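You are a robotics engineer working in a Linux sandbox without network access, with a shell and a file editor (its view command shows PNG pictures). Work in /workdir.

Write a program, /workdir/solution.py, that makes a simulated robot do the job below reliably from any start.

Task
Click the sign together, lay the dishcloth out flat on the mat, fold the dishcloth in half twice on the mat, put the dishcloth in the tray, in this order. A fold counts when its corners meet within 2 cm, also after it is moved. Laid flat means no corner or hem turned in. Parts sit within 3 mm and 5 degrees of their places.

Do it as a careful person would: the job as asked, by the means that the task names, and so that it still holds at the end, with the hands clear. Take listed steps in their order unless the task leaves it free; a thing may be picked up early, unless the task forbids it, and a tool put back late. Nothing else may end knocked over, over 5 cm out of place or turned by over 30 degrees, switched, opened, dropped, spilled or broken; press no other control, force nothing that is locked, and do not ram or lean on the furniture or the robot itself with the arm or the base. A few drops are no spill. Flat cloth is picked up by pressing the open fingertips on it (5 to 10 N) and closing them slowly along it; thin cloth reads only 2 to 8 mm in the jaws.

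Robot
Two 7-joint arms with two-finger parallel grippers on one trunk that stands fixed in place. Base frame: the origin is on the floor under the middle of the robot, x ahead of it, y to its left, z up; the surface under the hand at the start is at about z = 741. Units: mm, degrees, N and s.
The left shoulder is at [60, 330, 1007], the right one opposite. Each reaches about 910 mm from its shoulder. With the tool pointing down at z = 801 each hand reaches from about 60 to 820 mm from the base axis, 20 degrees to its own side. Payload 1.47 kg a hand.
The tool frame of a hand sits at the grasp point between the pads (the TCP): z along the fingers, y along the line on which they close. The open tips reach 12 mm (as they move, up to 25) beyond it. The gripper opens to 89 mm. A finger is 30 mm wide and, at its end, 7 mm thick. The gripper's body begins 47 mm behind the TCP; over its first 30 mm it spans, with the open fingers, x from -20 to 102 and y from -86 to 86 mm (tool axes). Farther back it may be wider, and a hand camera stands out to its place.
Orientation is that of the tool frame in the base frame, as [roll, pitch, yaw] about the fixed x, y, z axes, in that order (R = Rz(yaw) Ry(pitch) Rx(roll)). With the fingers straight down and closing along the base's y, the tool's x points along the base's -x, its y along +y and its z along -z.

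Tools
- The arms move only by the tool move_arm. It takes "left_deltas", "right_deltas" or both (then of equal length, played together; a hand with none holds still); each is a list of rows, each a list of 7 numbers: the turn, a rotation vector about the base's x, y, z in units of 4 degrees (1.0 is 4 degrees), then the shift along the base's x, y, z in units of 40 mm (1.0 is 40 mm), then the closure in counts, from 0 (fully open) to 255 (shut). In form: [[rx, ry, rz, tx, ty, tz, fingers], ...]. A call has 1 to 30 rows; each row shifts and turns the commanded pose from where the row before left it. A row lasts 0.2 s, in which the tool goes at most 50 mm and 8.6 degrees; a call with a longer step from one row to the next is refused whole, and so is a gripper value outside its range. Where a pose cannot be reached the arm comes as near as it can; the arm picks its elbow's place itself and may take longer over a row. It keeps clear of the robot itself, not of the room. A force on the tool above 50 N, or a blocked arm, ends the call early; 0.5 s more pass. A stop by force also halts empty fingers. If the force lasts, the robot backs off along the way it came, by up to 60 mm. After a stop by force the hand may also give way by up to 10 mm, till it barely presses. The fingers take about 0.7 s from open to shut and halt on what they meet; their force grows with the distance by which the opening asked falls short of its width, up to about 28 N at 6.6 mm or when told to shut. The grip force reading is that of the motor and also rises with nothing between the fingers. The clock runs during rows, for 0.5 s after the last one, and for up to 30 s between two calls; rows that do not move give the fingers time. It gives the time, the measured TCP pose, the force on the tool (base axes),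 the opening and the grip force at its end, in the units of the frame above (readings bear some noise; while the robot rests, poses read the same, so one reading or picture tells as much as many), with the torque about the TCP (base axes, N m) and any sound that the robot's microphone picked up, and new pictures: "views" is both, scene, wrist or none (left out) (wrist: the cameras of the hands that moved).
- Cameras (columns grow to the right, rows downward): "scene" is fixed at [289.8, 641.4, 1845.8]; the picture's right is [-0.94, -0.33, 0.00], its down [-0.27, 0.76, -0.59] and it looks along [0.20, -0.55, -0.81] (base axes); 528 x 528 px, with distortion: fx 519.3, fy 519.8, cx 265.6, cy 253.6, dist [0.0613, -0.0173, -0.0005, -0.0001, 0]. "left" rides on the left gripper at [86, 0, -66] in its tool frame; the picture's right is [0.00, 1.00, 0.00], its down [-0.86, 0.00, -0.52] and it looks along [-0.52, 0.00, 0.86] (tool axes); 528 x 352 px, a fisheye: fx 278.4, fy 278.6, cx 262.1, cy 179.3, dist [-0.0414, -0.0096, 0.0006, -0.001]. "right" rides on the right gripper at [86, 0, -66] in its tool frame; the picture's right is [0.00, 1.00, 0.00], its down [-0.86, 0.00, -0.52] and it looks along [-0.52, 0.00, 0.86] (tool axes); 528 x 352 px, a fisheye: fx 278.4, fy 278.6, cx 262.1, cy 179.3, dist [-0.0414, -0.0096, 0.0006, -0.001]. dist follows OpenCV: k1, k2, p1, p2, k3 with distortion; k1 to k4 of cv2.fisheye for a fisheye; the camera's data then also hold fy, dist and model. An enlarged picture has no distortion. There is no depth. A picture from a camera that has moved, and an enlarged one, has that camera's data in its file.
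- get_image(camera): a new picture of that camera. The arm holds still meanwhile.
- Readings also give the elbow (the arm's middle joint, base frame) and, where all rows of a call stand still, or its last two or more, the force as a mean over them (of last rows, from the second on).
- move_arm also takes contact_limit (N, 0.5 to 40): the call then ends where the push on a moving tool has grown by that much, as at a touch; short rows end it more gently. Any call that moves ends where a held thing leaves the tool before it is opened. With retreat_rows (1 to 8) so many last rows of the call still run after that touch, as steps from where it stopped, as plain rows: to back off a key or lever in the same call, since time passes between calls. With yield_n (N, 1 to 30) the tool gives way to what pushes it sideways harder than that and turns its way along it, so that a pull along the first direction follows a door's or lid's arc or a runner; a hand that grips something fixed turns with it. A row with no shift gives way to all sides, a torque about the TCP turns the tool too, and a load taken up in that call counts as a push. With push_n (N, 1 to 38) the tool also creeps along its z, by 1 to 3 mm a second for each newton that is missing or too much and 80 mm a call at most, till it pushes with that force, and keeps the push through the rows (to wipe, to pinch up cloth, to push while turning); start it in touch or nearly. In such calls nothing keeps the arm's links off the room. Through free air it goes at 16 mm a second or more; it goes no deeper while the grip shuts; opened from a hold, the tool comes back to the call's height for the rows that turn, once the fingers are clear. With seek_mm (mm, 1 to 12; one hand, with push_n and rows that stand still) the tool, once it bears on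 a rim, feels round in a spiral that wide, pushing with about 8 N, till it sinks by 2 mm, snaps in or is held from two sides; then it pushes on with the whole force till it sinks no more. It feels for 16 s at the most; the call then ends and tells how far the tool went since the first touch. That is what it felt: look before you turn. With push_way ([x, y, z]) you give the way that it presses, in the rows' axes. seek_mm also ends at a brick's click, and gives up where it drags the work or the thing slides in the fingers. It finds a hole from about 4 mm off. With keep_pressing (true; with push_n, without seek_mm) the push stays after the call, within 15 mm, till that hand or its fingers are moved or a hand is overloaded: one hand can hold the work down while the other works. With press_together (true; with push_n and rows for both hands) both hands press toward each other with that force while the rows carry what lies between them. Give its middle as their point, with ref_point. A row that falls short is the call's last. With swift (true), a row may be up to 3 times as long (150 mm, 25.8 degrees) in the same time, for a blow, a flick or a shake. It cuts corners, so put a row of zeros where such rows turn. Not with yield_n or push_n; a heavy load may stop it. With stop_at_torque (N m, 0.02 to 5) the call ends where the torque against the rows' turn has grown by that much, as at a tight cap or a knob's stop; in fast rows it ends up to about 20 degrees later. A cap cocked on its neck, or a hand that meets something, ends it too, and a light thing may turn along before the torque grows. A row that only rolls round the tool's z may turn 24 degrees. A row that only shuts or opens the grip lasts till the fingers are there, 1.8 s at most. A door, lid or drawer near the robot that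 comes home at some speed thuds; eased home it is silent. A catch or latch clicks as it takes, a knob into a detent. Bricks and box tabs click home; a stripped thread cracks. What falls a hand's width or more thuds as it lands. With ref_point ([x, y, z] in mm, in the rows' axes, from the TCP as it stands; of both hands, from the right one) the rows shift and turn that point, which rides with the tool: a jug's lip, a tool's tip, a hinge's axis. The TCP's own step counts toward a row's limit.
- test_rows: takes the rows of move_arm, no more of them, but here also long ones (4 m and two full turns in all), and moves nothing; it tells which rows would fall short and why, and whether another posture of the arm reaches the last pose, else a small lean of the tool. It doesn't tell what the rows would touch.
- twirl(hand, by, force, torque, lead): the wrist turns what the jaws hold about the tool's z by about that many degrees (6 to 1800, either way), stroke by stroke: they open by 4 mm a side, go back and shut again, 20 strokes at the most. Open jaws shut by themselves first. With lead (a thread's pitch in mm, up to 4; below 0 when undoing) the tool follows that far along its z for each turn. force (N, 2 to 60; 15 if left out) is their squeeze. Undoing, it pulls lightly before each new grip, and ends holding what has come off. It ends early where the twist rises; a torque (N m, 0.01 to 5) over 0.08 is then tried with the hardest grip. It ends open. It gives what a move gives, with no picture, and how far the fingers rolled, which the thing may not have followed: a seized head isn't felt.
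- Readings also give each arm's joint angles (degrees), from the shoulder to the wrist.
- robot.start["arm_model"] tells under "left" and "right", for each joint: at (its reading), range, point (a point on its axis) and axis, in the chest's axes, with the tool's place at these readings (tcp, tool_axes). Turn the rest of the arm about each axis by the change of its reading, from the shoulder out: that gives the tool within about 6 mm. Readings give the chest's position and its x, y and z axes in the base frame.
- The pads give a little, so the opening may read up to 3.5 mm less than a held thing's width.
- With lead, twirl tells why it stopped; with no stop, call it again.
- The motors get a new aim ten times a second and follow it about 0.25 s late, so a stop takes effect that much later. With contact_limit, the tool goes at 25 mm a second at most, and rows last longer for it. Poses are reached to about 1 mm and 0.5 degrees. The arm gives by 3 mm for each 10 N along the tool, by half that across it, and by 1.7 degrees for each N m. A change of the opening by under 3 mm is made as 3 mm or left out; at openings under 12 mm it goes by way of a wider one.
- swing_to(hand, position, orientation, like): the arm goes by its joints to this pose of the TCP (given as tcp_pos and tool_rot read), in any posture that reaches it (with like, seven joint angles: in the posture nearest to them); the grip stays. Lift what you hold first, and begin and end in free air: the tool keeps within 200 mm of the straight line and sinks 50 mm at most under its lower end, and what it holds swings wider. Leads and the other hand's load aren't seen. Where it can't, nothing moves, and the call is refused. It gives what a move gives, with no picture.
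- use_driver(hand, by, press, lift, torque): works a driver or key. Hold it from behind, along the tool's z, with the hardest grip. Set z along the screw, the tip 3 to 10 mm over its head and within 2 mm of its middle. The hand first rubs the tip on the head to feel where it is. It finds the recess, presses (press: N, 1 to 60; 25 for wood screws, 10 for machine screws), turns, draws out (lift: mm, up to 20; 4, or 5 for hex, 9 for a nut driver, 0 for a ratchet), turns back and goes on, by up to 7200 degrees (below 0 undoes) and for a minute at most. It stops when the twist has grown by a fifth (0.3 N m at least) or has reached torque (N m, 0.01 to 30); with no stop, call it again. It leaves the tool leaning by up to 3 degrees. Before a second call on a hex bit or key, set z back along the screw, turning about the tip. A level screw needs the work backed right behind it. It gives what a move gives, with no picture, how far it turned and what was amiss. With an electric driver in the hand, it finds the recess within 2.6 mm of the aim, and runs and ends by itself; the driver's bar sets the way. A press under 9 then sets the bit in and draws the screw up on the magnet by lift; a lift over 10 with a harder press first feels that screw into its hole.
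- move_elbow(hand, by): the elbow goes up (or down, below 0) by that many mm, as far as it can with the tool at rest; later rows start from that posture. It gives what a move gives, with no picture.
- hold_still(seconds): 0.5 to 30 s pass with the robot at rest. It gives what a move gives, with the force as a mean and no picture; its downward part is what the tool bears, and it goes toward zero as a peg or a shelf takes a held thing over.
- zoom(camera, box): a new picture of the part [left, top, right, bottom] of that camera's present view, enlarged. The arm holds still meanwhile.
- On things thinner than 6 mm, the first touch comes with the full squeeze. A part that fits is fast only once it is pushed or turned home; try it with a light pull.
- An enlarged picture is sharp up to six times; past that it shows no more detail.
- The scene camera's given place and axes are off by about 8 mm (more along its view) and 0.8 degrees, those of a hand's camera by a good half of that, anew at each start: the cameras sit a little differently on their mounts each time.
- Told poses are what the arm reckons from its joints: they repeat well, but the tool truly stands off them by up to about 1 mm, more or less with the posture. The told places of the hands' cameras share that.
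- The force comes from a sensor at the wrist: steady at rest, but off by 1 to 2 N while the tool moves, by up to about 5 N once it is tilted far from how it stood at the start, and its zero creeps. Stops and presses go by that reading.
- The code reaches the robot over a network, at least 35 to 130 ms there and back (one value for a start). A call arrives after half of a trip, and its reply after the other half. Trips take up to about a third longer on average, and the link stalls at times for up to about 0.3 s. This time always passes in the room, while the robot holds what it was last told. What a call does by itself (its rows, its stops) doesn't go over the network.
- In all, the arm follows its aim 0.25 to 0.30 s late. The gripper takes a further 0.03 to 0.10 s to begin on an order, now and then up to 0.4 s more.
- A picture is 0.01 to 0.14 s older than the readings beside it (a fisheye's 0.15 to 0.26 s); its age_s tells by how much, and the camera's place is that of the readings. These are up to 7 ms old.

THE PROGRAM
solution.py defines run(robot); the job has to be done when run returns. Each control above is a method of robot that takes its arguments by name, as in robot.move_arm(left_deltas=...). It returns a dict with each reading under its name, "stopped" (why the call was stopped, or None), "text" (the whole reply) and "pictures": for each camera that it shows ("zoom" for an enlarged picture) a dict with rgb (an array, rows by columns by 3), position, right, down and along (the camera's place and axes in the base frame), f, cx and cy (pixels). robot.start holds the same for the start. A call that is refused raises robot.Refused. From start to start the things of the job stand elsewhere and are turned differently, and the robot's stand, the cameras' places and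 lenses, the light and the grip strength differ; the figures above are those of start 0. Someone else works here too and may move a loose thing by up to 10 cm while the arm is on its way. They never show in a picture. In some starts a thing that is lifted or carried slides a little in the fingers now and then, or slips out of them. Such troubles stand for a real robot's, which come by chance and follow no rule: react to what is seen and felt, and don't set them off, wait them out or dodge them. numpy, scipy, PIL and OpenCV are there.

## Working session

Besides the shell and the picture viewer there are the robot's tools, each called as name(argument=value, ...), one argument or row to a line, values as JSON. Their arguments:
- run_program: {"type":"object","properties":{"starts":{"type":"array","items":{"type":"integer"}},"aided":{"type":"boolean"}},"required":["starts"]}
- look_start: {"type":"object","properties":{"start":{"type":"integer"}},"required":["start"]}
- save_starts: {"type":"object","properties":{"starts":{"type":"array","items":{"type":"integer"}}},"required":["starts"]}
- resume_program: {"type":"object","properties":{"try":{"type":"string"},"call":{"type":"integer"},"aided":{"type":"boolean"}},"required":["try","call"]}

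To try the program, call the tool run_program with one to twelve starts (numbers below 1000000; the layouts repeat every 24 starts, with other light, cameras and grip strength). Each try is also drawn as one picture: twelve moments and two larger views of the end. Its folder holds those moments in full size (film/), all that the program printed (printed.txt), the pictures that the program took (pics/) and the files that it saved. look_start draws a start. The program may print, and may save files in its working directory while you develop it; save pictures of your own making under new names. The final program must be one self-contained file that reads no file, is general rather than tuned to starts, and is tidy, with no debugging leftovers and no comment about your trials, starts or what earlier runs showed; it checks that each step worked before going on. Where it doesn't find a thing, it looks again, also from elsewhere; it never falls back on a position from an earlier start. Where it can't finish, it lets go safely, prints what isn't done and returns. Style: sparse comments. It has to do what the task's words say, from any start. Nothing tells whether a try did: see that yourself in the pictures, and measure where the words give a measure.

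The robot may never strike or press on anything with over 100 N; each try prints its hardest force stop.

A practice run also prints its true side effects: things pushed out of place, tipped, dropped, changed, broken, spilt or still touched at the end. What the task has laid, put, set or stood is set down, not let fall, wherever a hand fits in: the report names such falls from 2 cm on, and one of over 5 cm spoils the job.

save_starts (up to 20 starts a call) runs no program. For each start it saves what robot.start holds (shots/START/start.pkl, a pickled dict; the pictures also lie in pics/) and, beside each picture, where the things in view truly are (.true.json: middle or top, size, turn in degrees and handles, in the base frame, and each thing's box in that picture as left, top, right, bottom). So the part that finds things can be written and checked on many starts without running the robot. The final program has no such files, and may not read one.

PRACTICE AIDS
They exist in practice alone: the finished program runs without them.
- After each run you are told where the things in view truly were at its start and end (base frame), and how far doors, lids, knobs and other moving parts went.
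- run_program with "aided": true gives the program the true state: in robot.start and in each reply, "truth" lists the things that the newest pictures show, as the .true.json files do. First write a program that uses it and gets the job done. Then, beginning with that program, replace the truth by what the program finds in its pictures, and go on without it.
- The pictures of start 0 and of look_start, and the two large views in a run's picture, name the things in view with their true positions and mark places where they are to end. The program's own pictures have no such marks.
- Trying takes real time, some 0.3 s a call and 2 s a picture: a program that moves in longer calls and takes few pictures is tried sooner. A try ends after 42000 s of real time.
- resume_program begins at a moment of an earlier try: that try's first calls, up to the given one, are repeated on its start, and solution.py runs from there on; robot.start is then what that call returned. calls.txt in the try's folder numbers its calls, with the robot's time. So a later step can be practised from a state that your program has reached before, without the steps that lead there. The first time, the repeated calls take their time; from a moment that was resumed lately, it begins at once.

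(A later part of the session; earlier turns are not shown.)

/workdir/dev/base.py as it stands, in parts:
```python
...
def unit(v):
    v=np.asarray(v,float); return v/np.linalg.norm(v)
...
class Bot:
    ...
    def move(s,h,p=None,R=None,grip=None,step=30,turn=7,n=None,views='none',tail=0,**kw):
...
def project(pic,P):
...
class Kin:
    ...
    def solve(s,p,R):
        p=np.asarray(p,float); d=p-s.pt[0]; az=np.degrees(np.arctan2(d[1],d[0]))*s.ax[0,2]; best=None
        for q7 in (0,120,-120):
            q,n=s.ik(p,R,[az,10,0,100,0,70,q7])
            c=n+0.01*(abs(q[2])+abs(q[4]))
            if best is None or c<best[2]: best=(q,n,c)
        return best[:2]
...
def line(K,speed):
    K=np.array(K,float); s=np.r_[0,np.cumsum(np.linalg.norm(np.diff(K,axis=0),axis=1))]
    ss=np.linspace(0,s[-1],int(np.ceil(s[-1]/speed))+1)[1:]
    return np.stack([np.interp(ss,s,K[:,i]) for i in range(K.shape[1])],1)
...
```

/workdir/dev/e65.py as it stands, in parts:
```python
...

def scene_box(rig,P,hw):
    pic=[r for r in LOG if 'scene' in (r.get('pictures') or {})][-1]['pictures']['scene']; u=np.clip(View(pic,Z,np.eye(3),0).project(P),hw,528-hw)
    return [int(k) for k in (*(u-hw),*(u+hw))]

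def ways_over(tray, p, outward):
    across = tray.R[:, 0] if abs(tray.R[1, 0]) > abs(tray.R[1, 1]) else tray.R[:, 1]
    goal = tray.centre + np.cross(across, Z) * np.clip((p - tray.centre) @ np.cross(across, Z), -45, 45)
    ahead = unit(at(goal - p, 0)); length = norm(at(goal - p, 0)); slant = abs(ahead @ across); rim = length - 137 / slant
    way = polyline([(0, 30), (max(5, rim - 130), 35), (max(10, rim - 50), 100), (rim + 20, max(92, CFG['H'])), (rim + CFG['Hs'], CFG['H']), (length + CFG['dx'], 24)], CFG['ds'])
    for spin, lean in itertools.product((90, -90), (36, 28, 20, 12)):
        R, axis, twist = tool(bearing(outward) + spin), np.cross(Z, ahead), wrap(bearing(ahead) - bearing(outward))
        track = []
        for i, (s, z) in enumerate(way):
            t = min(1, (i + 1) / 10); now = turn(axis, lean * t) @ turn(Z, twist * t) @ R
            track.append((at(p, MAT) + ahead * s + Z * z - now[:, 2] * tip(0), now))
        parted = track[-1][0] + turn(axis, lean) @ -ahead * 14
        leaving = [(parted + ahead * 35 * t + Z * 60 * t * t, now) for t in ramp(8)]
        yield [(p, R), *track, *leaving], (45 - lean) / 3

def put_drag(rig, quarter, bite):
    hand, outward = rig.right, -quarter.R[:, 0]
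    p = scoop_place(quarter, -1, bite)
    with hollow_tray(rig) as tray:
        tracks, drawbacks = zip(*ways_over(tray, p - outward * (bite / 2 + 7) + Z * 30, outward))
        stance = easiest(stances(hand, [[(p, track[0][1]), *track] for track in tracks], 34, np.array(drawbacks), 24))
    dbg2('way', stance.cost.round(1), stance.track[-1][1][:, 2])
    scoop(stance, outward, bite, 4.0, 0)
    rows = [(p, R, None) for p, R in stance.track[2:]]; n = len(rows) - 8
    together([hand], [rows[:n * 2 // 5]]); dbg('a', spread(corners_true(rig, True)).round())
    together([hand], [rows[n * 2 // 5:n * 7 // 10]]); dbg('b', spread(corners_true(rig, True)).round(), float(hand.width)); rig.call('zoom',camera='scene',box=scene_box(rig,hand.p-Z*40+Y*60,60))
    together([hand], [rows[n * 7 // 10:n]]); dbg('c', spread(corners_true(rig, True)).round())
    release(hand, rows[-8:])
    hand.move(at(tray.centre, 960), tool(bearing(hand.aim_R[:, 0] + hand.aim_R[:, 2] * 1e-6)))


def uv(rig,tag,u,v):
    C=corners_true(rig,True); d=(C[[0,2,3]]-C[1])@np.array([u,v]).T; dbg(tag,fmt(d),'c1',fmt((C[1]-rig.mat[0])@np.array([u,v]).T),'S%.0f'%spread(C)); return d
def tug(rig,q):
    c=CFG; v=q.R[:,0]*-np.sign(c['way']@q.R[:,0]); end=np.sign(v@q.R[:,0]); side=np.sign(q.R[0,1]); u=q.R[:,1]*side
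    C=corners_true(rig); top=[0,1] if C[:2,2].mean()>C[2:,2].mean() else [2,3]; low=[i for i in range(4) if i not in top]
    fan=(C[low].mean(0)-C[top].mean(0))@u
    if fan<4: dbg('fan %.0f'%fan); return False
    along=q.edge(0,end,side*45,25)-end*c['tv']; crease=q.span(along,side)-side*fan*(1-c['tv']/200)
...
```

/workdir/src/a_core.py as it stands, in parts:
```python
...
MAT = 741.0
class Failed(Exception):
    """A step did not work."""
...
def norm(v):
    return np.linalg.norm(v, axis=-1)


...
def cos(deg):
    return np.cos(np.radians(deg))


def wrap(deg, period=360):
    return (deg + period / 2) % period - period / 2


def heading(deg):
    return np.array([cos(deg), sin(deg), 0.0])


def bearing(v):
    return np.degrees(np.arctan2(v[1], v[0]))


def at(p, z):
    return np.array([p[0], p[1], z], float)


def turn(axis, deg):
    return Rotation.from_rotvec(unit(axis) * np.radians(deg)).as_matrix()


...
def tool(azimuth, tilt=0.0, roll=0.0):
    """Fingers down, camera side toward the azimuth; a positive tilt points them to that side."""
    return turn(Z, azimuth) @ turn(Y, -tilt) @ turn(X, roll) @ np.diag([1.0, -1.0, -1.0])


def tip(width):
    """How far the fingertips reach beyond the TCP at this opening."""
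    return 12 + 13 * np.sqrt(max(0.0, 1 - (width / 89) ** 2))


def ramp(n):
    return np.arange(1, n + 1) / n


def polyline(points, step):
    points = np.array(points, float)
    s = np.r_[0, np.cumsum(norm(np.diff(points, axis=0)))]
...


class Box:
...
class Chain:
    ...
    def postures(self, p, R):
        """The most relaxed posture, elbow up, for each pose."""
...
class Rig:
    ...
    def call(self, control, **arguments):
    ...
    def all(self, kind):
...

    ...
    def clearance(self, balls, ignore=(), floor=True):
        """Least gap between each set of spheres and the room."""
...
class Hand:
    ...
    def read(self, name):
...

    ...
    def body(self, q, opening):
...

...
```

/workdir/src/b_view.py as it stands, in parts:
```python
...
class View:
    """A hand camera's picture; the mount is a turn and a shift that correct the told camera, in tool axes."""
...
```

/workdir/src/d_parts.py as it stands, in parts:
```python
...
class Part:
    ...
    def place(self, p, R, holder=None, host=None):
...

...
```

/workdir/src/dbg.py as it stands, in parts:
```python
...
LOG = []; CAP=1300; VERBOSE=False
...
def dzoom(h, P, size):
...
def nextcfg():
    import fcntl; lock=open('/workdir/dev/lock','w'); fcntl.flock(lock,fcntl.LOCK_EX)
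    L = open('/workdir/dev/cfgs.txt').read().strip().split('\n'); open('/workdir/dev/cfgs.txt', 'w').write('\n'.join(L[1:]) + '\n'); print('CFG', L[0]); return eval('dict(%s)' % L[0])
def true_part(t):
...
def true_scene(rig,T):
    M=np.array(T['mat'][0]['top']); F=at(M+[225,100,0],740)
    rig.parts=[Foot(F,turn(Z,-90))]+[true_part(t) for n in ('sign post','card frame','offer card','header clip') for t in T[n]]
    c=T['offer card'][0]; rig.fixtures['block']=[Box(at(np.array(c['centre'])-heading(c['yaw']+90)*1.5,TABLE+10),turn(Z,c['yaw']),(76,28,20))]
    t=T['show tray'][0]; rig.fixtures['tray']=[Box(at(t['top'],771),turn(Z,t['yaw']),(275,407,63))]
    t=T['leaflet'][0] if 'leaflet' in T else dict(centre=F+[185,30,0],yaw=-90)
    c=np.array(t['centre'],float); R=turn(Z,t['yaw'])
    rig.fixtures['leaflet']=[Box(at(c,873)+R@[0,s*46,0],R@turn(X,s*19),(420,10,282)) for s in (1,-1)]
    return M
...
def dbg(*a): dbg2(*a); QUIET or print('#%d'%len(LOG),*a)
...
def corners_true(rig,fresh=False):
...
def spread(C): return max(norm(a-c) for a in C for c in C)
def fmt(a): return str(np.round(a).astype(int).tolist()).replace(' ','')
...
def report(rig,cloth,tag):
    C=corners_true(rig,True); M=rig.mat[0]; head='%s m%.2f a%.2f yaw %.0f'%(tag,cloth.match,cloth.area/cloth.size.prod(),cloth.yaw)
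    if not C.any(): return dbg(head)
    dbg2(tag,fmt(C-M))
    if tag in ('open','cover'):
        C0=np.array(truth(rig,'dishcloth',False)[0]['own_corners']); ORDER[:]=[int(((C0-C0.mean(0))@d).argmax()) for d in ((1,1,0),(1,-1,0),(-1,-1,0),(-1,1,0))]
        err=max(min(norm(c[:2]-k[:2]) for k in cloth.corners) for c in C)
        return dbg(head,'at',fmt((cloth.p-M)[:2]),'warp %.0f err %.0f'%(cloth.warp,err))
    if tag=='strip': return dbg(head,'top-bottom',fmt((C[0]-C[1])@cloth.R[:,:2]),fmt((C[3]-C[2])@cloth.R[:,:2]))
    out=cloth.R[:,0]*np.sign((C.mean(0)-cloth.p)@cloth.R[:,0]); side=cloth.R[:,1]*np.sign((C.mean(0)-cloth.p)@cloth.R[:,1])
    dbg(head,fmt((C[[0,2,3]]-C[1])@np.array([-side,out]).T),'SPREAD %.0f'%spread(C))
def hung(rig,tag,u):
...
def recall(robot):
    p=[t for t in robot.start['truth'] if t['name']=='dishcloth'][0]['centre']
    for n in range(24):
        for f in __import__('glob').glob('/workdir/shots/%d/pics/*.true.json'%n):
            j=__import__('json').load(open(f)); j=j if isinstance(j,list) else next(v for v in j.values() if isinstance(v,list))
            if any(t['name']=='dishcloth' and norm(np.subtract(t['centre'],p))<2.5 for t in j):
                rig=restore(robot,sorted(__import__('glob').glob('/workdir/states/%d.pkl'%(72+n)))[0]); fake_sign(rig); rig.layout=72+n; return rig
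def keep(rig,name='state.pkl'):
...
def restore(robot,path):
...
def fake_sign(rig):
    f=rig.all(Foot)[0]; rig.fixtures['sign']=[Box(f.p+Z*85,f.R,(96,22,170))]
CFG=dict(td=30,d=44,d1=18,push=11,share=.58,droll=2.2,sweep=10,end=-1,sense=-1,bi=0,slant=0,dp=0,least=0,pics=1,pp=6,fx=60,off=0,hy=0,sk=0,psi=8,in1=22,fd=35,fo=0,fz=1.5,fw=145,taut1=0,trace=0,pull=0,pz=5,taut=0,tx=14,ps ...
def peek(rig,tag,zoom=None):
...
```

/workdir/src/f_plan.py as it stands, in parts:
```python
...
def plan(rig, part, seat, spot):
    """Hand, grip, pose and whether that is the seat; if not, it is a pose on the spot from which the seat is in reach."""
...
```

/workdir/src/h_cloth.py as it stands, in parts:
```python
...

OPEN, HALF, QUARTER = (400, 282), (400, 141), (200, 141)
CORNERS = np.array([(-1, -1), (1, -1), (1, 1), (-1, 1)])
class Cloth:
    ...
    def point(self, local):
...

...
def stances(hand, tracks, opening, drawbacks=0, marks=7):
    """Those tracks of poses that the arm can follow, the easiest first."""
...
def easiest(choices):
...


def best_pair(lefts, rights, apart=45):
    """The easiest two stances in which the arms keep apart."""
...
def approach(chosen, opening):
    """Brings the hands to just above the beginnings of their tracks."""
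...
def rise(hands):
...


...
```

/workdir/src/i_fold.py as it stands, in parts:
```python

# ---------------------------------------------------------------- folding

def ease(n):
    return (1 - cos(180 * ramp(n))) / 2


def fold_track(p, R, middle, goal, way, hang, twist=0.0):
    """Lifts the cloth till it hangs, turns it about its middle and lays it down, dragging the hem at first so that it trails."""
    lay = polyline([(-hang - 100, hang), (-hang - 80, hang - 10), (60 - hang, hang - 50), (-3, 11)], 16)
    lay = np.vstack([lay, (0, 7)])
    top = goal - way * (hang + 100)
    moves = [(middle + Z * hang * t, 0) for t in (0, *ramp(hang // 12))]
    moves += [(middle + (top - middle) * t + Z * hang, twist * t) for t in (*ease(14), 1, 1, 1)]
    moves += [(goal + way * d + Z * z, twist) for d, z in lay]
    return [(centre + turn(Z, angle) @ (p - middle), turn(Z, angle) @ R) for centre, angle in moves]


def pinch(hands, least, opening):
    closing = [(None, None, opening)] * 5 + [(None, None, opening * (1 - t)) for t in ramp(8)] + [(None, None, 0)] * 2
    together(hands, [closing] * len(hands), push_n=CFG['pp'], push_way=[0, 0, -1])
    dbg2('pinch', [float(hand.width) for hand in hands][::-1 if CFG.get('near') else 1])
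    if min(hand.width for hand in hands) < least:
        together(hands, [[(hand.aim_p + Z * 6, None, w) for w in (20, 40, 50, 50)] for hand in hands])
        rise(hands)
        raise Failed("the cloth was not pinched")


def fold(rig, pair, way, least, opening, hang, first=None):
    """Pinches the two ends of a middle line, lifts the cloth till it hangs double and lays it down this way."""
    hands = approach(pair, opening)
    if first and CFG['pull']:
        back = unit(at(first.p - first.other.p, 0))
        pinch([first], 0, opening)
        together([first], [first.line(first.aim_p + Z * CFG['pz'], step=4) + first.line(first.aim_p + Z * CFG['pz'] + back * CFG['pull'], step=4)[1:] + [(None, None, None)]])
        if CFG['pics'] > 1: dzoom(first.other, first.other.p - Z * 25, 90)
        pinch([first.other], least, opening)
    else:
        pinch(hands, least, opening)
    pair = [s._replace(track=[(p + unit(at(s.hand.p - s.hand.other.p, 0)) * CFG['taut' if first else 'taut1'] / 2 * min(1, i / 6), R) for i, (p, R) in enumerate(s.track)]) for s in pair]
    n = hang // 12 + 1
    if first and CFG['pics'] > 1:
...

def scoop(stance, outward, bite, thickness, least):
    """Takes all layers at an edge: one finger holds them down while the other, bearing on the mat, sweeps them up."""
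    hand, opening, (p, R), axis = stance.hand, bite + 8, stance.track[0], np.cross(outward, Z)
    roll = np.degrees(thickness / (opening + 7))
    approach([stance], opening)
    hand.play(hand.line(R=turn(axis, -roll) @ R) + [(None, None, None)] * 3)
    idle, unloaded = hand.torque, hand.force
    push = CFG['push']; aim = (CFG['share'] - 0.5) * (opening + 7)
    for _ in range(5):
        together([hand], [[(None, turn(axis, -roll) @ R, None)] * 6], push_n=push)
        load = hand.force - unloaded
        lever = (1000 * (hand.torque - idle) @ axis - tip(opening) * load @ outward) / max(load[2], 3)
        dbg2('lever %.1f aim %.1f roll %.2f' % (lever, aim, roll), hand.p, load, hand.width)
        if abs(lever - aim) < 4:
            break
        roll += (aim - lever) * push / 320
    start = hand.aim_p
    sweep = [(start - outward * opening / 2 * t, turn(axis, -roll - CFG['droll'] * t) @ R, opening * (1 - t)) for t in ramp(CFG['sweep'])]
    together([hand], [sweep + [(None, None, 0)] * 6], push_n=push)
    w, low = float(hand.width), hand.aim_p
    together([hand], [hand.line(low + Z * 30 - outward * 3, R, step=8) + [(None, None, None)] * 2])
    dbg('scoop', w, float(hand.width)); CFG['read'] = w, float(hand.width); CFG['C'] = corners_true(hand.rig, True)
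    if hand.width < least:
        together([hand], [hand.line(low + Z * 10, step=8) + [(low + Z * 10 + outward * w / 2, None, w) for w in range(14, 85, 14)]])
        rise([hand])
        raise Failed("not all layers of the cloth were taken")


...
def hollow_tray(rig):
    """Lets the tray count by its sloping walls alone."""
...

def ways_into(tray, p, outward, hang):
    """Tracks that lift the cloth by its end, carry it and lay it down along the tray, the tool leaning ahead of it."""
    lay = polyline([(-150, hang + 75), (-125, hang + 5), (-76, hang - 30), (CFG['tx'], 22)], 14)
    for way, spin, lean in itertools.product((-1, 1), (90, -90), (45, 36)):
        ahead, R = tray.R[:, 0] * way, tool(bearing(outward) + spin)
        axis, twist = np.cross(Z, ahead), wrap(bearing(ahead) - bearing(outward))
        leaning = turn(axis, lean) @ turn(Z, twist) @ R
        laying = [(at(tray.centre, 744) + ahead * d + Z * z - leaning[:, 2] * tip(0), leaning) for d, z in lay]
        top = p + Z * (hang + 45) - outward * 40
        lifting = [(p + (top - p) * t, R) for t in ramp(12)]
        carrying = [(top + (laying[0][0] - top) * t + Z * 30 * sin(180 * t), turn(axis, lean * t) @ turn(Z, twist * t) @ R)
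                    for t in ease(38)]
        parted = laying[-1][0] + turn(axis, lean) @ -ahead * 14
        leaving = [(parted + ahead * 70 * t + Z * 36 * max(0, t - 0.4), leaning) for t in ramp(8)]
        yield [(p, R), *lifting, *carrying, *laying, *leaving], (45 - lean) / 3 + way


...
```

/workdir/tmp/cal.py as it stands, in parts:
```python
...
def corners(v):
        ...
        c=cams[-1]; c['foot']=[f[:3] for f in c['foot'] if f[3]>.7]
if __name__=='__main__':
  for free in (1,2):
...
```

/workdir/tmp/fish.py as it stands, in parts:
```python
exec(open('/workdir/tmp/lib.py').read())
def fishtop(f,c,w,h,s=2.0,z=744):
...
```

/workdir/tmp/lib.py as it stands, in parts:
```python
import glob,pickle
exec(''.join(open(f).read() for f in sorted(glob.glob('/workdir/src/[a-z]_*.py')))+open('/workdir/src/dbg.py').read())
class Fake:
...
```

```bash
cd /workdir && python3 - <<'E'
s=open('src/h_cloth.py').read()
s=s.replace("OPEN, HALF, QUARTER = (400, 282), (400, 141), (200, 141)","OPEN, HALF, QUARTER = (400, 282), (282, 200), (200, 141)")
open('src/h_cloth.py','w').write(s)
old=open('dev/old_fold_A.py').read()
def part(a,b): return old[old.index(a):old.index(b)]
new='''

# ---------------------------------------------------------------- folding

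def ease(n):
    return (1 - cos(180 * ramp(n))) / 2


def fold_track(p, R, middle, goal, way, hang, twist):
    """Lifts the cloth till it hangs, turns it about its middle and lays it down, dragging the hem at first so that it trails."""
    lay = polyline([(-hang - CFG['run'], hang), (20 - hang - CFG['run'], hang - 10), (60 - hang, hang - 50), (-3, 11)], 16)
    top = goal - way * (hang + CFG['run'])
    moves = [(middle + Z * hang * t, 0) for t in (0, *ramp(hang // 12))]
    moves += [(middle + (top - middle) * t + Z * hang, twist * t) for t in (*ease(26 if CFG['slow'] else 14), 1, 1, 1)]
    moves += [(goal + way * d + Z * z, twist) for d, z in (*lay, (0, 7))]
    return [(centre + turn(Z, angle) @ (p - middle), turn(Z, angle) @ R) for centre, angle in moves]


def pinches(point, outward, lean):
    """Both tool poses that put the outer corners of the fingertips on this point, the tool leaning outward."""
    R = tool(bearing(outward), -lean)
    return [(point - R @ (15, 0, tip(50)), R @ turn(Z, spin)) for spin in (0, 180)]


def plan_fold(rig, ends, middle, lays, hang):
    """The easiest of the lays (goal, way, twist, drawback), with its pair of stances."""
    plans = []
    for (goal, way, twist, drawback), order in itertools.product(lays, (1, -1)):
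        with contextlib.suppress(Failed):
            pair = best_pair(*(stances(hand, [fold_track(p, R, middle, goal, way, hang, twist) for p, R in end], 50, drawback, 16)
                               for hand, end in zip(rig.hands, ends[::order])), CFG['apart'])
            plans.append((pair, goal, way))
    if not plans:
        raise Failed("the hands cannot reach the cloth")
    return min(plans, key=lambda plan: sum(stance.cost for stance in plan[0]))


def pinch(hands, least):
    closing = [(None, None, 50)] * 5 + [(None, None, 50 * (1 - t)) for t in ramp(8)] + [(None, None, 0)] * 2
    together(hands, [closing] * len(hands), push_n=CFG['pp'], push_way=[0, 0, -1])
    dbg2('pinch', [float(hand.width) for hand in hands])
    if min(hand.width for hand in hands) < least:
        together(hands, [[(hand.aim_p + Z * 6, None, w) for w in (20, 40, 50, 50)] for hand in hands])
        rise(hands)
        raise Failed("the cloth was not pinched")


def fold(rig, pair, way, least, hang):
    """Pinches the two ends of a middle line, lifts the cloth till it hangs double and lays it down this way."""
    hands = approach(pair, 50)
    pinch(hands, least)
    n = hang // 12 + 1
    if CFG['pics'] > 1 and hang < 200:
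        together(hands, [[(p, R, None) for p, R in stance.track[1:3]] + [(None, None, None)] * 3 for stance in pair])
        for hand in hands: dzoom(hand, hand.p - Z * 25, 110)
    together(hands, [[(p, R, None) for p, R in stance.track[3 if CFG['pics'] > 1 and hang < 200 else 1:n]] + [(None, None, None)] * 3 for stance in pair]); hung(rig, 'up', unit(at(hands[0].p - hands[1].p, 0)))
    together(hands, [[(p, R, None) for p, R in stance.track[n:]] for stance in pair])
    together(hands, [[(hand.aim_p + way * w / 2, None, w) for w in (10, 20, 30, 40, 50, 50)] for hand in hands])
    rise(hands)
    together(hands, [hand.line(hand.aim_p + Y * hand.sign * 110 + Z * 60, rows=6) for hand in hands])


def fold_across(rig, cloth):
    """Lays the left half underneath, where its bulging hem shows from under the other."""
    c = CFG; c['slow'] = 0
    ends = (cloth.corners[0] + cloth.corners[1]) / 2, (cloth.corners[2] + cloth.corners[3]) / 2
    middle, away = (ends[0] + ends[1]) / 2, unit(ends[0] - ends[1])
    way = np.cross(Z, away)
    grips = [pinches(end - away * sign * 7 + way * c['off'], turn(Z, c['psi']) @ away * sign, 0) for end, sign in zip(ends, (1, -1))]
    lays = [(middle + way * ((rig.mat[0] - middle) @ way + reach), way, 0, abs(reach - 140) / 80) for reach in (140, 100, 60, 180, 210)]
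    pair, goal, way = plan_fold(rig, grips, middle, lays, 210)
    fold(rig, pair, way, 1.2, 210)
    return goal - way * 100


def fold_again(rig, half):
    """One hand takes the crease, the other the lower layer's margin, which carries the upper layer with it."""
    c = CFG; c['slow'] = 1
    local = (half.corners - half.p) @ half.R
    points = [half.point((along + skew, half.edge(1, side, along, 25) - side * inset))
              for along, side, inset, skew in ((local[2:, 0].mean(), 1, c['inf'], c['sk']), (local[:2, 0].mean(), -1, c['inn'], 0))]
    middle, left = (points[0] + points[1]) / 2, unit(points[0] - points[1])
    grips = [pinches(point, left * side, lean) for point, side, lean in zip(points, (1, -1), (c['lf'], c['ln']))]
    lays = []
    for twist, reach in itertools.product(c['twists'], (60, 10, -40, 110)):
        way = turn(Z, -c['sense'] * twist) @ np.cross(left, Z) * c['sense']
        lays.append((rig.mat[0] + way * 70 - Y * (reach - 70), way, -c['sense'] * twist, (90 - twist) / 12 + abs(reach - 60) / 100))
    pair, goal, way = plan_fold(rig, grips, middle, lays, 151)
    fold(rig, pair, way, c['least2'], 151)
    return goal - way * 70, way


# ---------------------------------------------------------------- putting the cloth away

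'''+part('def scoop(stance','def ways_into')+'''def ways_over(tray, p, outward):
    """Tracks that draw the cloth by its spine over the tray's rim and lay it on the floor behind."""
    across = tray.R[:, 1]
    goal = tray.centre + np.cross(across, Z) * np.clip((p - tray.centre) @ np.cross(across, Z), -25, 25)
    ahead, length = unit(at(goal - p, 0)), norm(at(goal - p, 0))
    rim = length - 137 / abs(ahead @ across)
    way = polyline([(0, 30), (max(5, rim - 130), 35), (max(10, rim - 50), min(100, CFG['H'])), (rim + 20, CFG['H']), (rim + CFG['Hs'], CFG['H']), (length + CFG['dx'], 24)], CFG['ds'])
    for spin, lean in itertools.product((90, -90), (36, 28, 20, 12)):
        R, axis, twist = tool(bearing(outward) + spin), np.cross(Z, ahead), wrap(bearing(ahead) - bearing(outward))
        track = []
        for i, (s, z) in enumerate(way):
            t = min(1, (i + 1) / 12)
            now = turn(axis, lean * t) @ turn(Z, twist * t) @ R
            track.append((at(p, MAT) + ahead * s + Z * z - now[:, 2] * tip(0), now))
        parted = track[-1][0] + turn(axis, lean) @ -ahead * 14
        leaving = [(parted + ahead * 35 * t + Z * 60 * t * t, now) for t in ramp(8)]
        yield [(p, R), *track, *leaving], (45 - lean) / 3


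def put_away(rig, quarter, way, bite):
    hand, side = rig.right, np.sign(way @ quarter.R[:, 1])
    outward = quarter.R[:, 1] * side
    along = CFG['so'] * np.sign(np.cross(Z, way) @ quarter.R[:, 0]) * -CFG['sense']
    p = quarter.point((along, quarter.edge(1, side, along, 25) - side * (bite / 2 - 4))) + Z * (tip(bite + 8) + 2)
    with hollow_tray(rig) as tray:
        tracks, drawbacks = zip(*ways_over(tray, p - outward * (bite / 2 + 7) + Z * 30, outward))
        stance = easiest(stances(hand, [[(p, track[0][1]), *track] for track in tracks], 34, np.array(drawbacks), 24))
    dbg2('way', stance.cost.round(1), stance.track[-1][1][:, 2])
    scoop(stance, outward, bite, 4.0, 0)
    rows = [(p, R, None) for p, R in stance.track[2:]]; n = len(rows) - 8
    together([hand], [rows[:n * 2 // 5]]); dbg('a', spread(corners_true(rig, True)).round())
    together([hand], [rows[n * 2 // 5:n * 7 // 10]]); dbg('b', spread(corners_true(rig, True)).round(), float(hand.width)); rig.call('zoom', camera='scene', box=scene_box(rig, hand.p - Z * 40 + Y * 60, 60))
    together([hand], [rows[n * 7 // 10:n]]); dbg('c', spread(corners_true(rig, True)).round())
    up = hand.aim_R[:, 1] * np.sign(hand.aim_R[2, 1])
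    together([hand], [[(hand.aim_p + up * (w - 6) / 2, None, w) for w in (14, 22, 34, 34)] + rows[-8:]])
    rise([hand])
    hand.move(at(tray.centre, 960), tool(bearing(hand.aim_R[:, 0] + hand.aim_R[:, 2] * 1e-6)))
'''
open('src/i_fold.py','w').write(new)
d=open('src/dbg.py').read()
i=d.index('CFG=dict('); j=d.index('\n',i)
d=d[:i]+"CFG=dict(td=30,push=11,share=.58,droll=2.2,sweep=10,sense=-1,pics=1,pp=6,off=2,sk=0,psi=0,so=0,apart=2,ln=18,lf=18,inn=3,inf=3,least2=0,run=100,twists=(90,75,60,45),H=100,Hs=110,dx=55,ds=10)"+d[j:]
d=d.replace("ORDER[:]=[int(((C0-C0.mean(0))@d).argmax()) for d in ((1,1,0),(1,-1,0),(-1,-1,0),(-1,1,0))]","ORDER[:]=[int(((C0-C0.mean(0))@d).argmax()) for d in ((-1,-1,0),(-1,1,0),(1,1,0),(1,-1,0))]")
d+='''def scene_box(rig,P,hw):
    pic=[r for r in LOG if 'scene' in (r.get('pictures') or {})][-1]['pictures']['scene']; u=np.clip(View(pic,Z,np.eye(3),0).project(P),hw,528-hw)
    return [int(k) for k in (*(u-hw),*(u+hw))]
'''
open('src/dbg.py','w').write(d)
E
grep -n "ORDER" src/dbg.py | cut -c1-220
cat > tmp/t_fB.py <<'E'
exec(open('/workdir/tmp/lib.py').read())
class C(Cloth):
    def __init__(s,p,size,yaw): s.p=p; s.yaw=yaw; s.size=np.array(size,float); s.corners=np.array([s.point(k*s.size/2) for k in CORNERS])
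    def edge(s,axis,sign,place,reach=0): return sign*s.size[axis]/2
def fold(rig,pair,way,*a): print(' |',[(float(s.cost.round(1)),fmt((s.track[0][0]-rig.mat[0])[:2])) for s in pair],'%.0f'%bearing(way),end='')
def together(*a): pass
class Stop(Exception): pass
def scoop(s,*a): print(' tray',s.cost.round(1),s.track[-1][1][:,2]); raise Stop
dbg2=lambda *a:0
def layout(n):
    T={}
    for f in glob.glob('/workdir/shots/%d/pics/*.true.json'%n):
        j=json.load(open(f)); j=j if isinstance(j,list) else next(v for v in j.values() if isinstance(v,list))
        for t in j: T[t['name']]=t
    rig=restore(Fake(n),'/workdir/states/%d.pkl'%(72+n%12)); M=np.array(T['mat']['top']); d=M-rig.mat[0]
    if n>11:
        rig.mat=M,0.; rig.low,rig.high=rig.low+d[:2],rig.high+d[:2]; rig.fixtures.pop('carton',None)
        for k in ('leaflet','block'):
            for b in rig.fixtures.get(k,[]): b.centre+=d
        for q in rig.parts: q.place(q.p+d,q.R)
        t=T['show tray']; rig.fixtures['tray']=[Box(at(t['top'],772),turn(Z,t['yaw']+90),(412,280,64))]
    rig.parts=rig.all(Foot); fake_sign(rig); return rig
if __name__=='__main__':
  import sys,time; CFG.update(eval('dict(%s)'%(sys.argv[1] if len(sys.argv)>1 else '')))
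  for n in eval(sys.argv[2]) if len(sys.argv)>2 else range(24):
    rig=layout(n); M=rig.mat[0]; print(n,fmt(M[:2]),end=' '); t=time.time()
    try:
        p=fold_across(rig,C(M,OPEN,90)); print(fmt((p-M)[:2]),end='')
        p,way=fold_again(rig,C(p,HALF,0)); print(fmt((p-M)[:2]),end=''); put_away(rig,C(p,QUARTER,bearing(way)+90),way,30)
    except Failed as e: print('  FAIL',e)
    except Stop: pass
  print(time.time()-t)
E
python3 tmp/t_fB.py
```

```text
78:    return np.array(t[0]['own_corners'])[ORDER or [0,1,2,3]] if t else np.zeros((4,3))
81:ORDER=[]
87:        C0=np.array(truth(rig,'dishcloth',False)[0]['own_corners']); ORDER[:]=[int(((C0-C0.mean(0))@d).argmax()) for d in ((-1,-1,0),(-1,1,0),(1,1,0),(1,-1,0))]
0 [490,-98]   FAIL the hands cannot reach the cloth
1 [490,2]   FAIL the hands cannot reach the cloth
2 [492,-100]   FAIL the hands cannot reach the cloth
3 [440,-146]   FAIL the hands cannot reach the cloth
4 [438,-148]   FAIL the hands cannot reach the cloth
5 [440,-48]  | [(1.3, '[-119,2]'), (2.9, '[119,2]')] 90[0,110] | [(1.2, '[0,200]'), (4.0, '[0,20]')] -90[0,-40] tray 15.7 [-0.03  0.21 -0.98]
6 [440,54]  | [(3.1, '[119,2]'), (0.1, '[-119,2]')] 90[0,40]  FAIL the hands cannot reach the cloth
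7 [390,-48]  | [(2.8, '[119,2]'), (0.6, '[-119,2]')] 90[0,80] | [(1.7, '[0,170]'), (2.0, '[0,-10]')] -90[0,10] tray 14.4 [-0.05  0.2  -0.98]
8 [440,2]  | [(3.2, '[119,2]'), (0.6, '[-119,2]')] 90[0,80]  FAIL the hands cannot reach the cloth
9 [440,-148]   FAIL the hands cannot reach the cloth
10 [490,-48]   FAIL the hands cannot reach the cloth
11 [440,52]  | [(3.0, '[119,2]'), (0.1, '[-119,2]')] 90[0,40]  FAIL the hands cannot reach the cloth
12 [440,-50]  | [(1.3, '[-119,2]'), (2.9, '[119,2]')] 90[0,110] | [(1.2, '[0,200]'), (4.0, '[0,20]')] -90[0,-40] tray 12.6 [-0.03  0.21 -0.98]
13 [390,-50]  | [(2.6, '[119,2]'), (1.0, '[-119,2]')] 90[0,110] | [(1.9, '[0,200]'), (2.0, '[0,20]')] -90[0,10] tray 15.6 [-0.05  0.2  -0.98]
14 [540,-50]   FAIL the hands cannot reach the cloth
15 [440,0]  | [(3.1, '[119,2]'), (0.6, '[-119,2]')] 90[0,80]  FAIL the hands cannot reach the cloth
16 [490,-100]   FAIL the hands cannot reach the cloth
17 [440,0]  | [(3.1, '[119,2]'), (0.6, '[-119,2]')] 90[0,80]  FAIL the hands cannot reach the cloth
18 [490,50]  | [(6.7, '[119,2]'), (0.6, '[-119,2]')] 90[0,80]  FAIL the hands cannot reach the cloth
19 [490,50]  | [(6.6, '[119,2]'), (0.6, '[-119,2]')] 90[0,80]  FAIL the hands cannot reach the cloth
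20 [440,-50]  | [(1.3, '[-119,2]'), (3.0, '[119,2]')] 90[0,110] | [(1.2, '[0,200]'), (4.0, '[0,20]')] -90[0,-40] tray 15.2 [-0.03  0.21 -0.98]
21 [440,-50]  | [(1.3, '[-119,2]'), (3.0, '[119,2]')] 90[0,110] | [(1.2, '[0,200]'), (4.0, '[0,20]')] -90[0,-40] tray 14.9 [-0.05  0.2  -0.98]
22 [440,0]  | [(3.2, '[119,2]'), (0.6, '[-119,2]')] 90[0,80]  FAIL the hands cannot reach the cloth
23 [490,-50]   FAIL the hands cannot reach the cloth
1.8581256866455078
```

```bash
cd /workdir && cat > tmp/t2.py <<'E'
__name__='x'; exec(open('/workdir/tmp/t_fB.py').read())
import sys
def diag(hand,track,opening=50,marks=16):
    marks = np.linspace(0, len(track) - 1, marks).astype(int)
    q,w=hand.chain.postures(track[0][0]+Z*60,track[0][1]); S=[];B=[]
    for i in marks:
        q,s=hand.chain.solve(track[i][0][None],track[i][1][None],q,relax=6); S.append(s[0]); B.append(hand.body(q,opening)[0])
    B=np.array(B); return np.array(S),hand.rig.clearance(B,floor=False),B
for n in (0,3,14,18):
    rig=layout(n); M=rig.mat[0]; print(n,M)
    for far in rig.hands:
      for lean in ((0,0),(0,20),(-10,25)):
        r=[min((diag(h,fold_track(p,R,M,M+Y*100,Y,210,0)) for p,R in pinches(M+X*s*134,X*s,l)),key=lambda d:d[0].max()+max(0,25-d[1].min())) for h,s,l in ((far,1,lean[0]),(far.other,-1,lean[1]))] if not CFG.update(slow=0) else 0
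        a,b=(d[2][:,d[2][0,:,3]>10] for d in r); g=(norm(a[:, :, None, :3] - b[:, None, :, :3]) - a[:, :, None, 3] - b[:, None, :, 3]).min((1,2))
        print('  far',far.side,lean,'strain',[round(d[0].max(),1) for d in r],'gap',[(round(d[1].min()),int(d[1].argmin())) for d in r],'apart',fmt(g))
E
python3 tmp/t2.py
```

```text
0 [490. -98. 741.]
  far left (0, 0) strain [np.float64(266.0), np.float64(0.1)] gap [(42, 14), (172, 8)] apart [18,18,18,18,18,8,1,38,51,45,32,11,17,18,18,18]
  far left (0, 20) strain [np.float64(266.0), np.float64(2.4)] gap [(42, 14), (175, 8)] apart [60,60,60,60,60,50,26,54,69,67,32,25,59,60,60,60]
  far left (-10, 25) strain [np.float64(603.9), np.float64(2.7)] gap [(34, 1), (175, 8)] apart [86,86,85,85,84,84,49,138,168,160,100,79,34,64,38,25]
  far right (0, 0) strain [np.float64(0.0), np.float64(554.2)] gap [(-14, 14), (150, 10)] apart [40,34,25,16,8,2,-13,-28,-40,-23,143,149,175,174,132,100]
  far right (0, 20) strain [np.float64(0.0), np.float64(0.9)] gap [(-14, 14), (175, 8)] apart [108,106,91,74,57,45,19,-9,-14,-8,14,40,68,93,110,113]
  far right (-10, 25) strain [np.float64(0.1), np.float64(1.1)] gap [(4, 14), (175, 8)] apart [109,102,91,77,62,52,33,11,6,11,32,51,72,93,107,115]
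3 [ 440. -146.  741.]
  far left (0, 0) strain [np.float64(554.8), np.float64(0.2)] gap [(28, 0), (137, 10)] apart [72,71,70,67,66,69,43,48,64,57,48,53,71,26,49,25]
  far left (0, 20) strain [np.float64(554.8), np.float64(4.6)] gap [(28, 0), (145, 10)] apart [114,114,114,114,114,106,80,77,85,80,75,92,111,58,70,56]
  far left (-10, 25) strain [np.float64(600.2), np.float64(10.8)] gap [(31, 0), (146, 10)] apart [138,137,133,129,126,123,104,200,230,222,162,116,74,83,58,47]
  far right (0, 0) strain [np.float64(0.0), np.float64(151.2)] gap [(-15, 14), (137, 10)] apart [47,40,29,18,7,0,-15,-19,-12,-19,-15,-3,14,31,46,55]
  far right (0, 20) strain [np.float64(0.0), np.float64(589.6)] gap [(-15, 14), (77, 10)] apart [98,88,80,71,58,44,17,-4,-10,-8,151,171,240,238,201,165]
  far right (-10, 25) strain [np.float64(0.1), np.float64(115.4)] gap [(3, 14), (146, 10)] apart [72,72,71,71,62,51,30,5,-1,6,14,38,64,73,77,80]
14 [540. -50. 741.]
  far left (0, 0) strain [np.float64(550.7), np.float64(0.1)] gap [(51, 13), (169, 8)] apart [18,18,18,18,9,24,30,34,41,40,26,28,7,17,9,-3]
  far left (0, 20) strain [np.float64(550.7), np.float64(1.4)] gap [(51, 13), (171, 8)] apart [60,60,60,60,50,35,46,63,62,62,59,57,51,60,20,8]
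  far left (-10, 25) strain [np.float64(602.8), np.float64(1.8)] gap [(34, 1), (171, 8)] apart [105,100,92,85,78,77,90,107,110,108,95,77,38,45,17,1]
  far right (0, 0) strain [np.float64(0.9), np.float64(115.4)] gap [(-15, 15), (169, 8)] apart [30,25,19,12,6,2,-13,-31,-37,-33,-19,-5,8,21,31,37]
  far right (0, 20) strain [np.float64(0.9), np.float64(1.3)] gap [(-15, 15), (171, 8)] apart [98,90,77,61,47,38,18,-14,-25,-18,8,33,58,78,92,99]
  far right (-10, 25) strain [np.float64(6.9), np.float64(1.7)] gap [(61, 15), (171, 8)] apart [104,98,85,72,60,52,34,10,2,8,30,49,69,87,102,109]
18 [490.  50. 741.]
  far left (0, 0) strain [np.float64(553.9), np.float64(0.1)] gap [(19, 15), (160, 9)] apart [44,39,31,24,18,17,32,50,46,48,46,10,10,-6,-25,-36]
  far left (0, 20) strain [np.float64(553.9), np.float64(0.6)] gap [(19, 15), (161, 9)] apart [110,110,98,85,70,65,85,64,71,72,87,38,22,9,-6,-25]
  far left (-10, 25) strain [np.float64(605.1), np.float64(0.8)] gap [(24, 15), (161, 9)] apart [112,106,98,86,74,71,88,105,91,92,52,43,26,14,-12,-31]
  far right (0, 0) strain [np.float64(124.1), np.float64(0.1)] gap [(41, 14), (160, 9)] apart [18,18,18,18,18,18,18,1,-8,-4,12,18,18,18,18,15]
  far right (0, 20) strain [np.float64(124.1), np.float64(3.4)] gap [(41, 14), (161, 9)] apart [118,118,114,105,97,91,71,43,28,36,63,84,101,115,118,114]
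  far right (-10, 25) strain [np.float64(2.0), np.float64(3.4)] gap [(61, 15), (161, 9)] apart [116,116,114,107,99,93,75,50,39,45,67,86,104,116,116,116]
```

```bash
cd /workdir && python3 - <<'E'
s=open('src/i_fold.py').read()
a=s.index('def fold_across'); b=s.index('# ---------------------------------------------------------------- putting')
s=s[:a]+'''def fold_across(rig, cloth):
    """Lays the left half underneath, where its bulging hem shows from under the other."""
    c = CFG
    ends = (cloth.corners[0] + cloth.corners[1]) / 2, (cloth.corners[2] + cloth.corners[3]) / 2
    middle, away = (ends[0] + ends[1]) / 2, unit(ends[0] - ends[1])
    left = np.cross(Z, away)
    grips = [pinches(end - away * sign * 7 + left * c['off'], turn(Z, c['psi']) @ away * sign, 0) for end, sign in zip(ends, (1, -1))]
    lays = []
    for course, (dx, dy) in itertools.product(c['courses'], c['places']):
        lays.append((rig.mat[0] + (dx, dy, 0) + heading(course) * 100, heading(course), wrap(course - bearing(left)), len(lays) / 2))
    pair, goal, way = plan_fold(rig, grips, middle, lays, 210)
    fold(rig, pair, way, 1.2, 210)
    return goal - way * 100, way


def fold_again(rig, half, way):
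    """One hand takes the crease, the other the lower layer's margin, which carries the upper layer with it."""
    c = CFG
    local, crease = (half.corners - half.p) @ half.R, int(np.sign(way @ half.R[:, 1]))
    points = []
    for side, inset, skew in ((crease, c['inf'], c['sk']), (-crease, c['inn'], 0)):
        along = local[CORNERS[:, 1] == side, 0].mean() + skew
        points.append(half.point((along, half.edge(1, side, along, 25) - side * inset)))
    middle, line = (points[0] + points[1]) / 2, unit(points[0] - points[1])
    grips = [pinches(point, line * side, lean) for point, side, lean in zip(points, (1, -1), (c['lf'], c['ln']))]
    ahead = np.cross(line, Z) * -np.sign(np.cross(line, Z)[1])
    lays = [(rig.mat[0] + turn(Z, twist) @ ahead * 70 + (dx, dy, 0), turn(Z, twist) @ ahead, twist, abs(twist) / 10 + abs(dy) / 80 + abs(dx) / 30)
            for twist, dx, dy in itertools.product((0, 15, -15, 30, -30), (0, -40), (0, 60, -60))]
    pair, goal, way = plan_fold(rig, grips, middle, lays, 151)
    c['crease'] = turn(Z, bearing(way) - bearing(ahead)) @ line
    fold(rig, pair, way, c['least2'], 151)
    return goal - way * 70, way


'''+s[b:]
s=s.replace("(20 - hang - CFG['run'], hang - 10)","(15 - hang - CFG['run'], hang - 20)").replace("ease(26 if CFG['slow'] else 14)","ease(26 if hang > 200 else 14)")
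s=s.replace("along = CFG['so'] * np.sign(np.cross(Z, way) @ quarter.R[:, 0]) * -CFG['sense']","along = -CFG['so'] * np.sign(CFG['crease'] @ quarter.R[:, 0])")
open('src/i_fold.py','w').write(s)
d=open('src/dbg.py').read()
d=d.replace("run=100,twists=(90,75,60,45)","run=30,courses=(180,),places=((-20,-40),(-40,-40),(-20,0),(-40,20))")
open('src/dbg.py','w').write(d)
t=open('tmp/t_fB.py').read()
t=t.replace("p=fold_across(","p,way=fold_across(").replace("C(p,HALF,0))","C(p,HALF,wrap(bearing(way)+90-45,180)+45),way)")
open('tmp/t_fB.py','w').write(t)
E
python3 tmp/t_fB.py; python3 tmp/t_fB.py "courses=(0,),places=((0,-20),(0,20),(-30,0))"
```

```text
0 [490,-98]   FAIL the hands cannot reach the cloth
1 [490,2]  | [(0.6, '[119,2]'), (0.2, '[-119,2]')] 180[-20,-40] | [(2.1, '[70,-40]'), (2.8, '[-110,-40]')] -90[-40,0] tray 15.4 [-0.03  0.21 -0.98]
2 [492,-100]   FAIL the hands cannot reach the cloth
3 [440,-146]  | [(12.1, '[119,2]'), (3.2, '[-119,2]')] 180[-20,-40] | [(1.1, '[-110,-40]'), (1.1, '[70,-40]')] -90[0,-60] tray 11.1 [-0.09  0.33 -0.94]
4 [438,-148]  | [(12.6, '[119,2]'), (3.4, '[-119,2]')] 180[-20,-40] | [(1.1, '[-110,-40]'), (1.0, '[70,-40]')] -90[0,-60] tray 15.7 [-0.01  0.21 -0.98]
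5 [440,-48]  | [(0.7, '[119,2]'), (1.5, '[-119,2]')] 180[-20,-40] | [(1.3, '[-110,-40]'), (1.1, '[70,-40]')] -90[0,-60] tray 15.7 [-0.04  0.2  -0.98]
6 [440,54]  | [(0.7, '[119,2]'), (0.1, '[-119,2]')] 180[-20,-40] | [(1.2, '[70,-40]'), (2.4, '[-110,-40]')] -90[0,-60] tray 15.8 [-0.01  0.21 -0.98]
7 [390,-48]  | [(0.7, '[119,2]'), (4.5, '[-119,2]')] 180[-20,-40] | [(1.3, '[-110,-40]'), (1.2, '[70,-40]')] -90[0,-60] tray 11.5 [-0.06  0.2  -0.98]
8 [440,2]  | [(0.6, '[119,2]'), (0.5, '[-119,2]')] 180[-20,-40] | [(1.4, '[-110,-40]'), (1.0, '[70,-40]')] -90[0,-60] tray 12.8 [-0.04  0.2  -0.98]
9 [440,-148]   FAIL the hands cannot reach the cloth
10 [490,-48]  | [(0.6, '[119,2]'), (0.2, '[-119,2]')] 180[-20,-40] | [(1.2, '[-110,-40]'), (1.8, '[70,-40]')] -90[0,-60] tray 15.1 [-0.05  0.2  -0.98]
11 [440,52]  | [(0.6, '[119,2]'), (0.1, '[-119,2]')] 180[-20,-40] | [(1.1, '[70,-40]'), (2.4, '[-110,-40]')] -90[0,-60] tray 11.5 [-0.06  0.2  -0.98]
12 [440,-50]  | [(0.7, '[119,2]'), (1.5, '[-119,2]')] 180[-20,-40] | [(1.3, '[-110,-40]'), (1.0, '[70,-40]')] -90[0,-60] tray 12.5 [-0.03  0.21 -0.98]
13 [390,-50]  | [(0.7, '[119,2]'), (4.6, '[-119,2]')] 180[-20,-40] | [(1.3, '[-110,-40]'), (1.0, '[70,-40]')] -90[0,-60] tray 12.7 [-0.06  0.2  -0.98]
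14 [540,-50]   FAIL the hands cannot reach the cloth
15 [440,0]  | [(0.6, '[119,2]'), (0.5, '[-119,2]')] 180[-20,-40] | [(1.3, '[-110,-40]'), (1.1, '[70,-40]')] -90[0,-60] tray 14.4 [-0.02  0.21 -0.98]
16 [490,-100]   FAIL the hands cannot reach the cloth
17 [440,0]  | [(0.6, '[119,2]'), (0.5, '[-119,2]')] 180[-20,-40] | [(1.3, '[-110,-40]'), (1.1, '[70,-40]')] -90[0,-60] tray 12.4 [-0.02  0.21 -0.98]
18 [490,50]  | [(0.5, '[119,2]'), (0.2, '[-119,2]')] 180[-20,-40] | [(1.4, '[70,-40]'), (2.2, '[-110,-40]')] -90[-40,0] tray 15.4 [-0.04  0.2  -0.98]
19 [490,50]  | [(0.5, '[119,2]'), (0.2, '[-119,2]')] 180[-20,-40] | [(1.4, '[70,-40]'), (2.2, '[-110,-40]')] -90[-40,0] tray 13.8 [-0.05  0.2  -0.98]
20 [440,-50]  | [(0.7, '[119,2]'), (1.5, '[-119,2]')] 180[-20,-40] | [(1.3, '[-110,-40]'), (1.0, '[70,-40]')] -90[0,-60] tray 15.2 [-0.04  0.2  -0.98]
21 [440,-50]  | [(0.7, '[119,2]'), (1.5, '[-119,2]')] 180[-20,-40] | [(1.3, '[-110,-40]'), (0.8, '[70,-40]')] -90[0,-60] tray 14.8 [-0.05  0.2  -0.98]
22 [440,0]  | [(0.6, '[119,2]'), (0.5, '[-119,2]')] 180[-20,-40] | [(1.3, '[-110,-40]'), (1.1, '[70,-40]')] -90[0,-60] tray 11.5 [-0.05  0.2  -0.98]
23 [490,-50]  | [(0.6, '[119,2]'), (0.2, '[-119,2]')] 180[-20,-40] | [(1.2, '[-110,-40]'), (1.7, '[70,-40]')] -90[0,-60] tray 14.6 [-0.01  0.21 -0.98]
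11.632136583328247
0 [490,-98]  | [(0.1, '[-119,2]'), (0.4, '[119,2]')] 0[0,-20] | [(1.1, '[-90,-20]'), (1.0, '[90,-20]')] -90[0,-60] tray 15.7 [-0.03  0.21 -0.98]
1 [490,2]  | [(0.2, '[-119,2]'), (0.5, '[119,2]')] 0[0,-20] | [(2.6, '[-90,-20]'), (2.3, '[90,-20]')] -90[-40,-60] tray 12.5 [-0.04  0.2  -0.98]
2 [492,-100]  | [(0.1, '[-119,2]'), (0.4, '[119,2]')] 0[0,-20] | [(1.7, '[-90,-20]'), (1.4, '[90,-20]')] -90[-40,0] tray 13.0 [-0.08  0.19 -0.98]
3 [440,-146]  | [(0.1, '[-119,2]'), (0.3, '[119,2]')] 0[0,-20] | [(1.1, '[-90,-20]'), (1.1, '[90,-20]')] -90[0,-60] tray 11.1 [-0.09  0.33 -0.94]
4 [438,-148]  | [(0.1, '[-119,2]'), (0.3, '[119,2]')] 0[0,-20] | [(1.1, '[-90,-20]'), (1.0, '[90,-20]')] -90[0,-60] tray 15.7 [-0.01  0.21 -0.98]
5 [440,-48]  | [(0.1, '[-119,2]'), (0.5, '[119,2]')] 0[0,-20] | [(1.3, '[-90,-20]'), (1.1, '[90,-20]')] -90[0,-60] tray 15.7 [-0.04  0.2  -0.98]
6 [440,54]  | [(0.2, '[-119,2]'), (0.6, '[119,2]')] 0[0,-20] | [(1.2, '[90,-20]'), (2.4, '[-90,-20]')] -90[0,-60] tray 15.8 [-0.01  0.21 -0.98]
7 [390,-48]  | [(0.1, '[-119,2]'), (0.5, '[119,2]')] 0[0,-20] | [(1.3, '[-90,-20]'), (1.2, '[90,-20]')] -90[0,-60] tray 11.5 [-0.06  0.2  -0.98]
8 [440,2]  | [(0.1, '[-119,2]'), (0.6, '[119,2]')] 0[0,-20] | [(1.4, '[-90,-20]'), (1.0, '[90,-20]')] -90[0,-60] tray 12.8 [-0.04  0.2  -0.98]
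9 [440,-148]  | [(0.1, '[-119,2]'), (0.3, '[119,2]')] 0[0,-20] | [(1.1, '[-90,-20]'), (0.8, '[90,-20]')] -90[0,-60] tray 12.1 [-0.06  0.2  -0.98]
10 [490,-48]  | [(0.1, '[-119,2]'), (0.5, '[119,2]')] 0[0,-20] | [(1.2, '[-90,-20]'), (1.8, '[90,-20]')] -90[0,-60] tray 15.1 [-0.05  0.2  -0.98]
11 [440,52]  | [(0.2, '[-119,2]'), (0.6, '[119,2]')] 0[0,-20] | [(1.1, '[90,-20]'), (2.4, '[-90,-20]')] -90[0,-60] tray 11.5 [-0.06  0.2  -0.98]
12 [440,-50]  | [(0.1, '[-119,2]'), (0.5, '[119,2]')] 0[0,-20] | [(1.3, '[-90,-20]'), (1.0, '[90,-20]')] -90[0,-60] tray 12.5 [-0.03  0.21 -0.98]
13 [390,-50]  | [(0.1, '[-119,2]'), (0.5, '[119,2]')] 0[0,-20] | [(1.3, '[-90,-20]'), (1.0, '[90,-20]')] -90[0,-60] tray 12.7 [-0.06  0.2  -0.98]
14 [540,-50]  | [(0.1, '[-119,2]'), (0.4, '[119,2]')] 0[0,-20] | [(2.4, '[-90,-20]'), (8.9, '[90,-20]')] -90[-40,-60] tray 15.4 [-0.06  0.2  -0.98]
15 [440,0]  | [(0.1, '[-119,2]'), (0.6, '[119,2]')] 0[0,-20] | [(1.4, '[-90,-20]'), (1.1, '[90,-20]')] -90[0,-60] tray 14.4 [-0.02  0.21 -0.98]
16 [490,-100]  | [(0.1, '[-119,2]'), (0.4, '[119,2]')] 0[0,-20] | [(1.1, '[-90,-20]'), (1.0, '[90,-20]')] -90[0,-60] tray 13.2 [-0.06  0.2  -0.98]
17 [440,0]  | [(0.1, '[-119,2]'), (0.6, '[119,2]')] 0[0,-20] | [(1.4, '[-90,-20]'), (1.1, '[90,-20]')] -90[0,-60] tray 12.4 [-0.02  0.21 -0.98]
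18 [490,50]  | [(0.2, '[-119,2]'), (0.6, '[119,2]')] 0[0,-20] | [(1.4, '[90,-20]'), (2.2, '[-90,-20]')] -90[-40,0] tray 15.4 [-0.04  0.2  -0.98]
19 [490,50]  | [(0.2, '[-119,2]'), (0.6, '[119,2]')] 0[0,-20] | [(1.4, '[90,-20]'), (2.2, '[-90,-20]')] -90[-40,0] tray 13.8 [-0.05  0.2  -0.98]
20 [440,-50]  | [(0.1, '[-119,2]'), (0.5, '[119,2]')] 0[0,-20] | [(1.3, '[-90,-20]'), (1.0, '[90,-20]')] -90[0,-60] tray 15.2 [-0.04  0.2  -0.98]
21 [440,-50]  | [(0.1, '[-119,2]'), (0.5, '[119,2]')] 0[0,-20] | [(1.3, '[-90,-20]'), (0.8, '[90,-20]')] -90[0,-60] tray 14.8 [-0.05  0.2  -0.98]
22 [440,0]  | [(0.1, '[-119,2]'), (0.6, '[119,2]')] 0[0,-20] | [(1.4, '[-90,-20]'), (1.1, '[90,-20]')] -90[0,-60] tray 11.5 [-0.05  0.2  -0.98]
23 [490,-50]  | [(0.1, '[-119,2]'), (0.5, '[119,2]')] 0[0,-20] | [(1.2, '[-90,-20]'), (1.7, '[90,-20]')] -90[0,-60] tray 14.6 [-0.01  0.21 -0.98]
11.278818845748901
```

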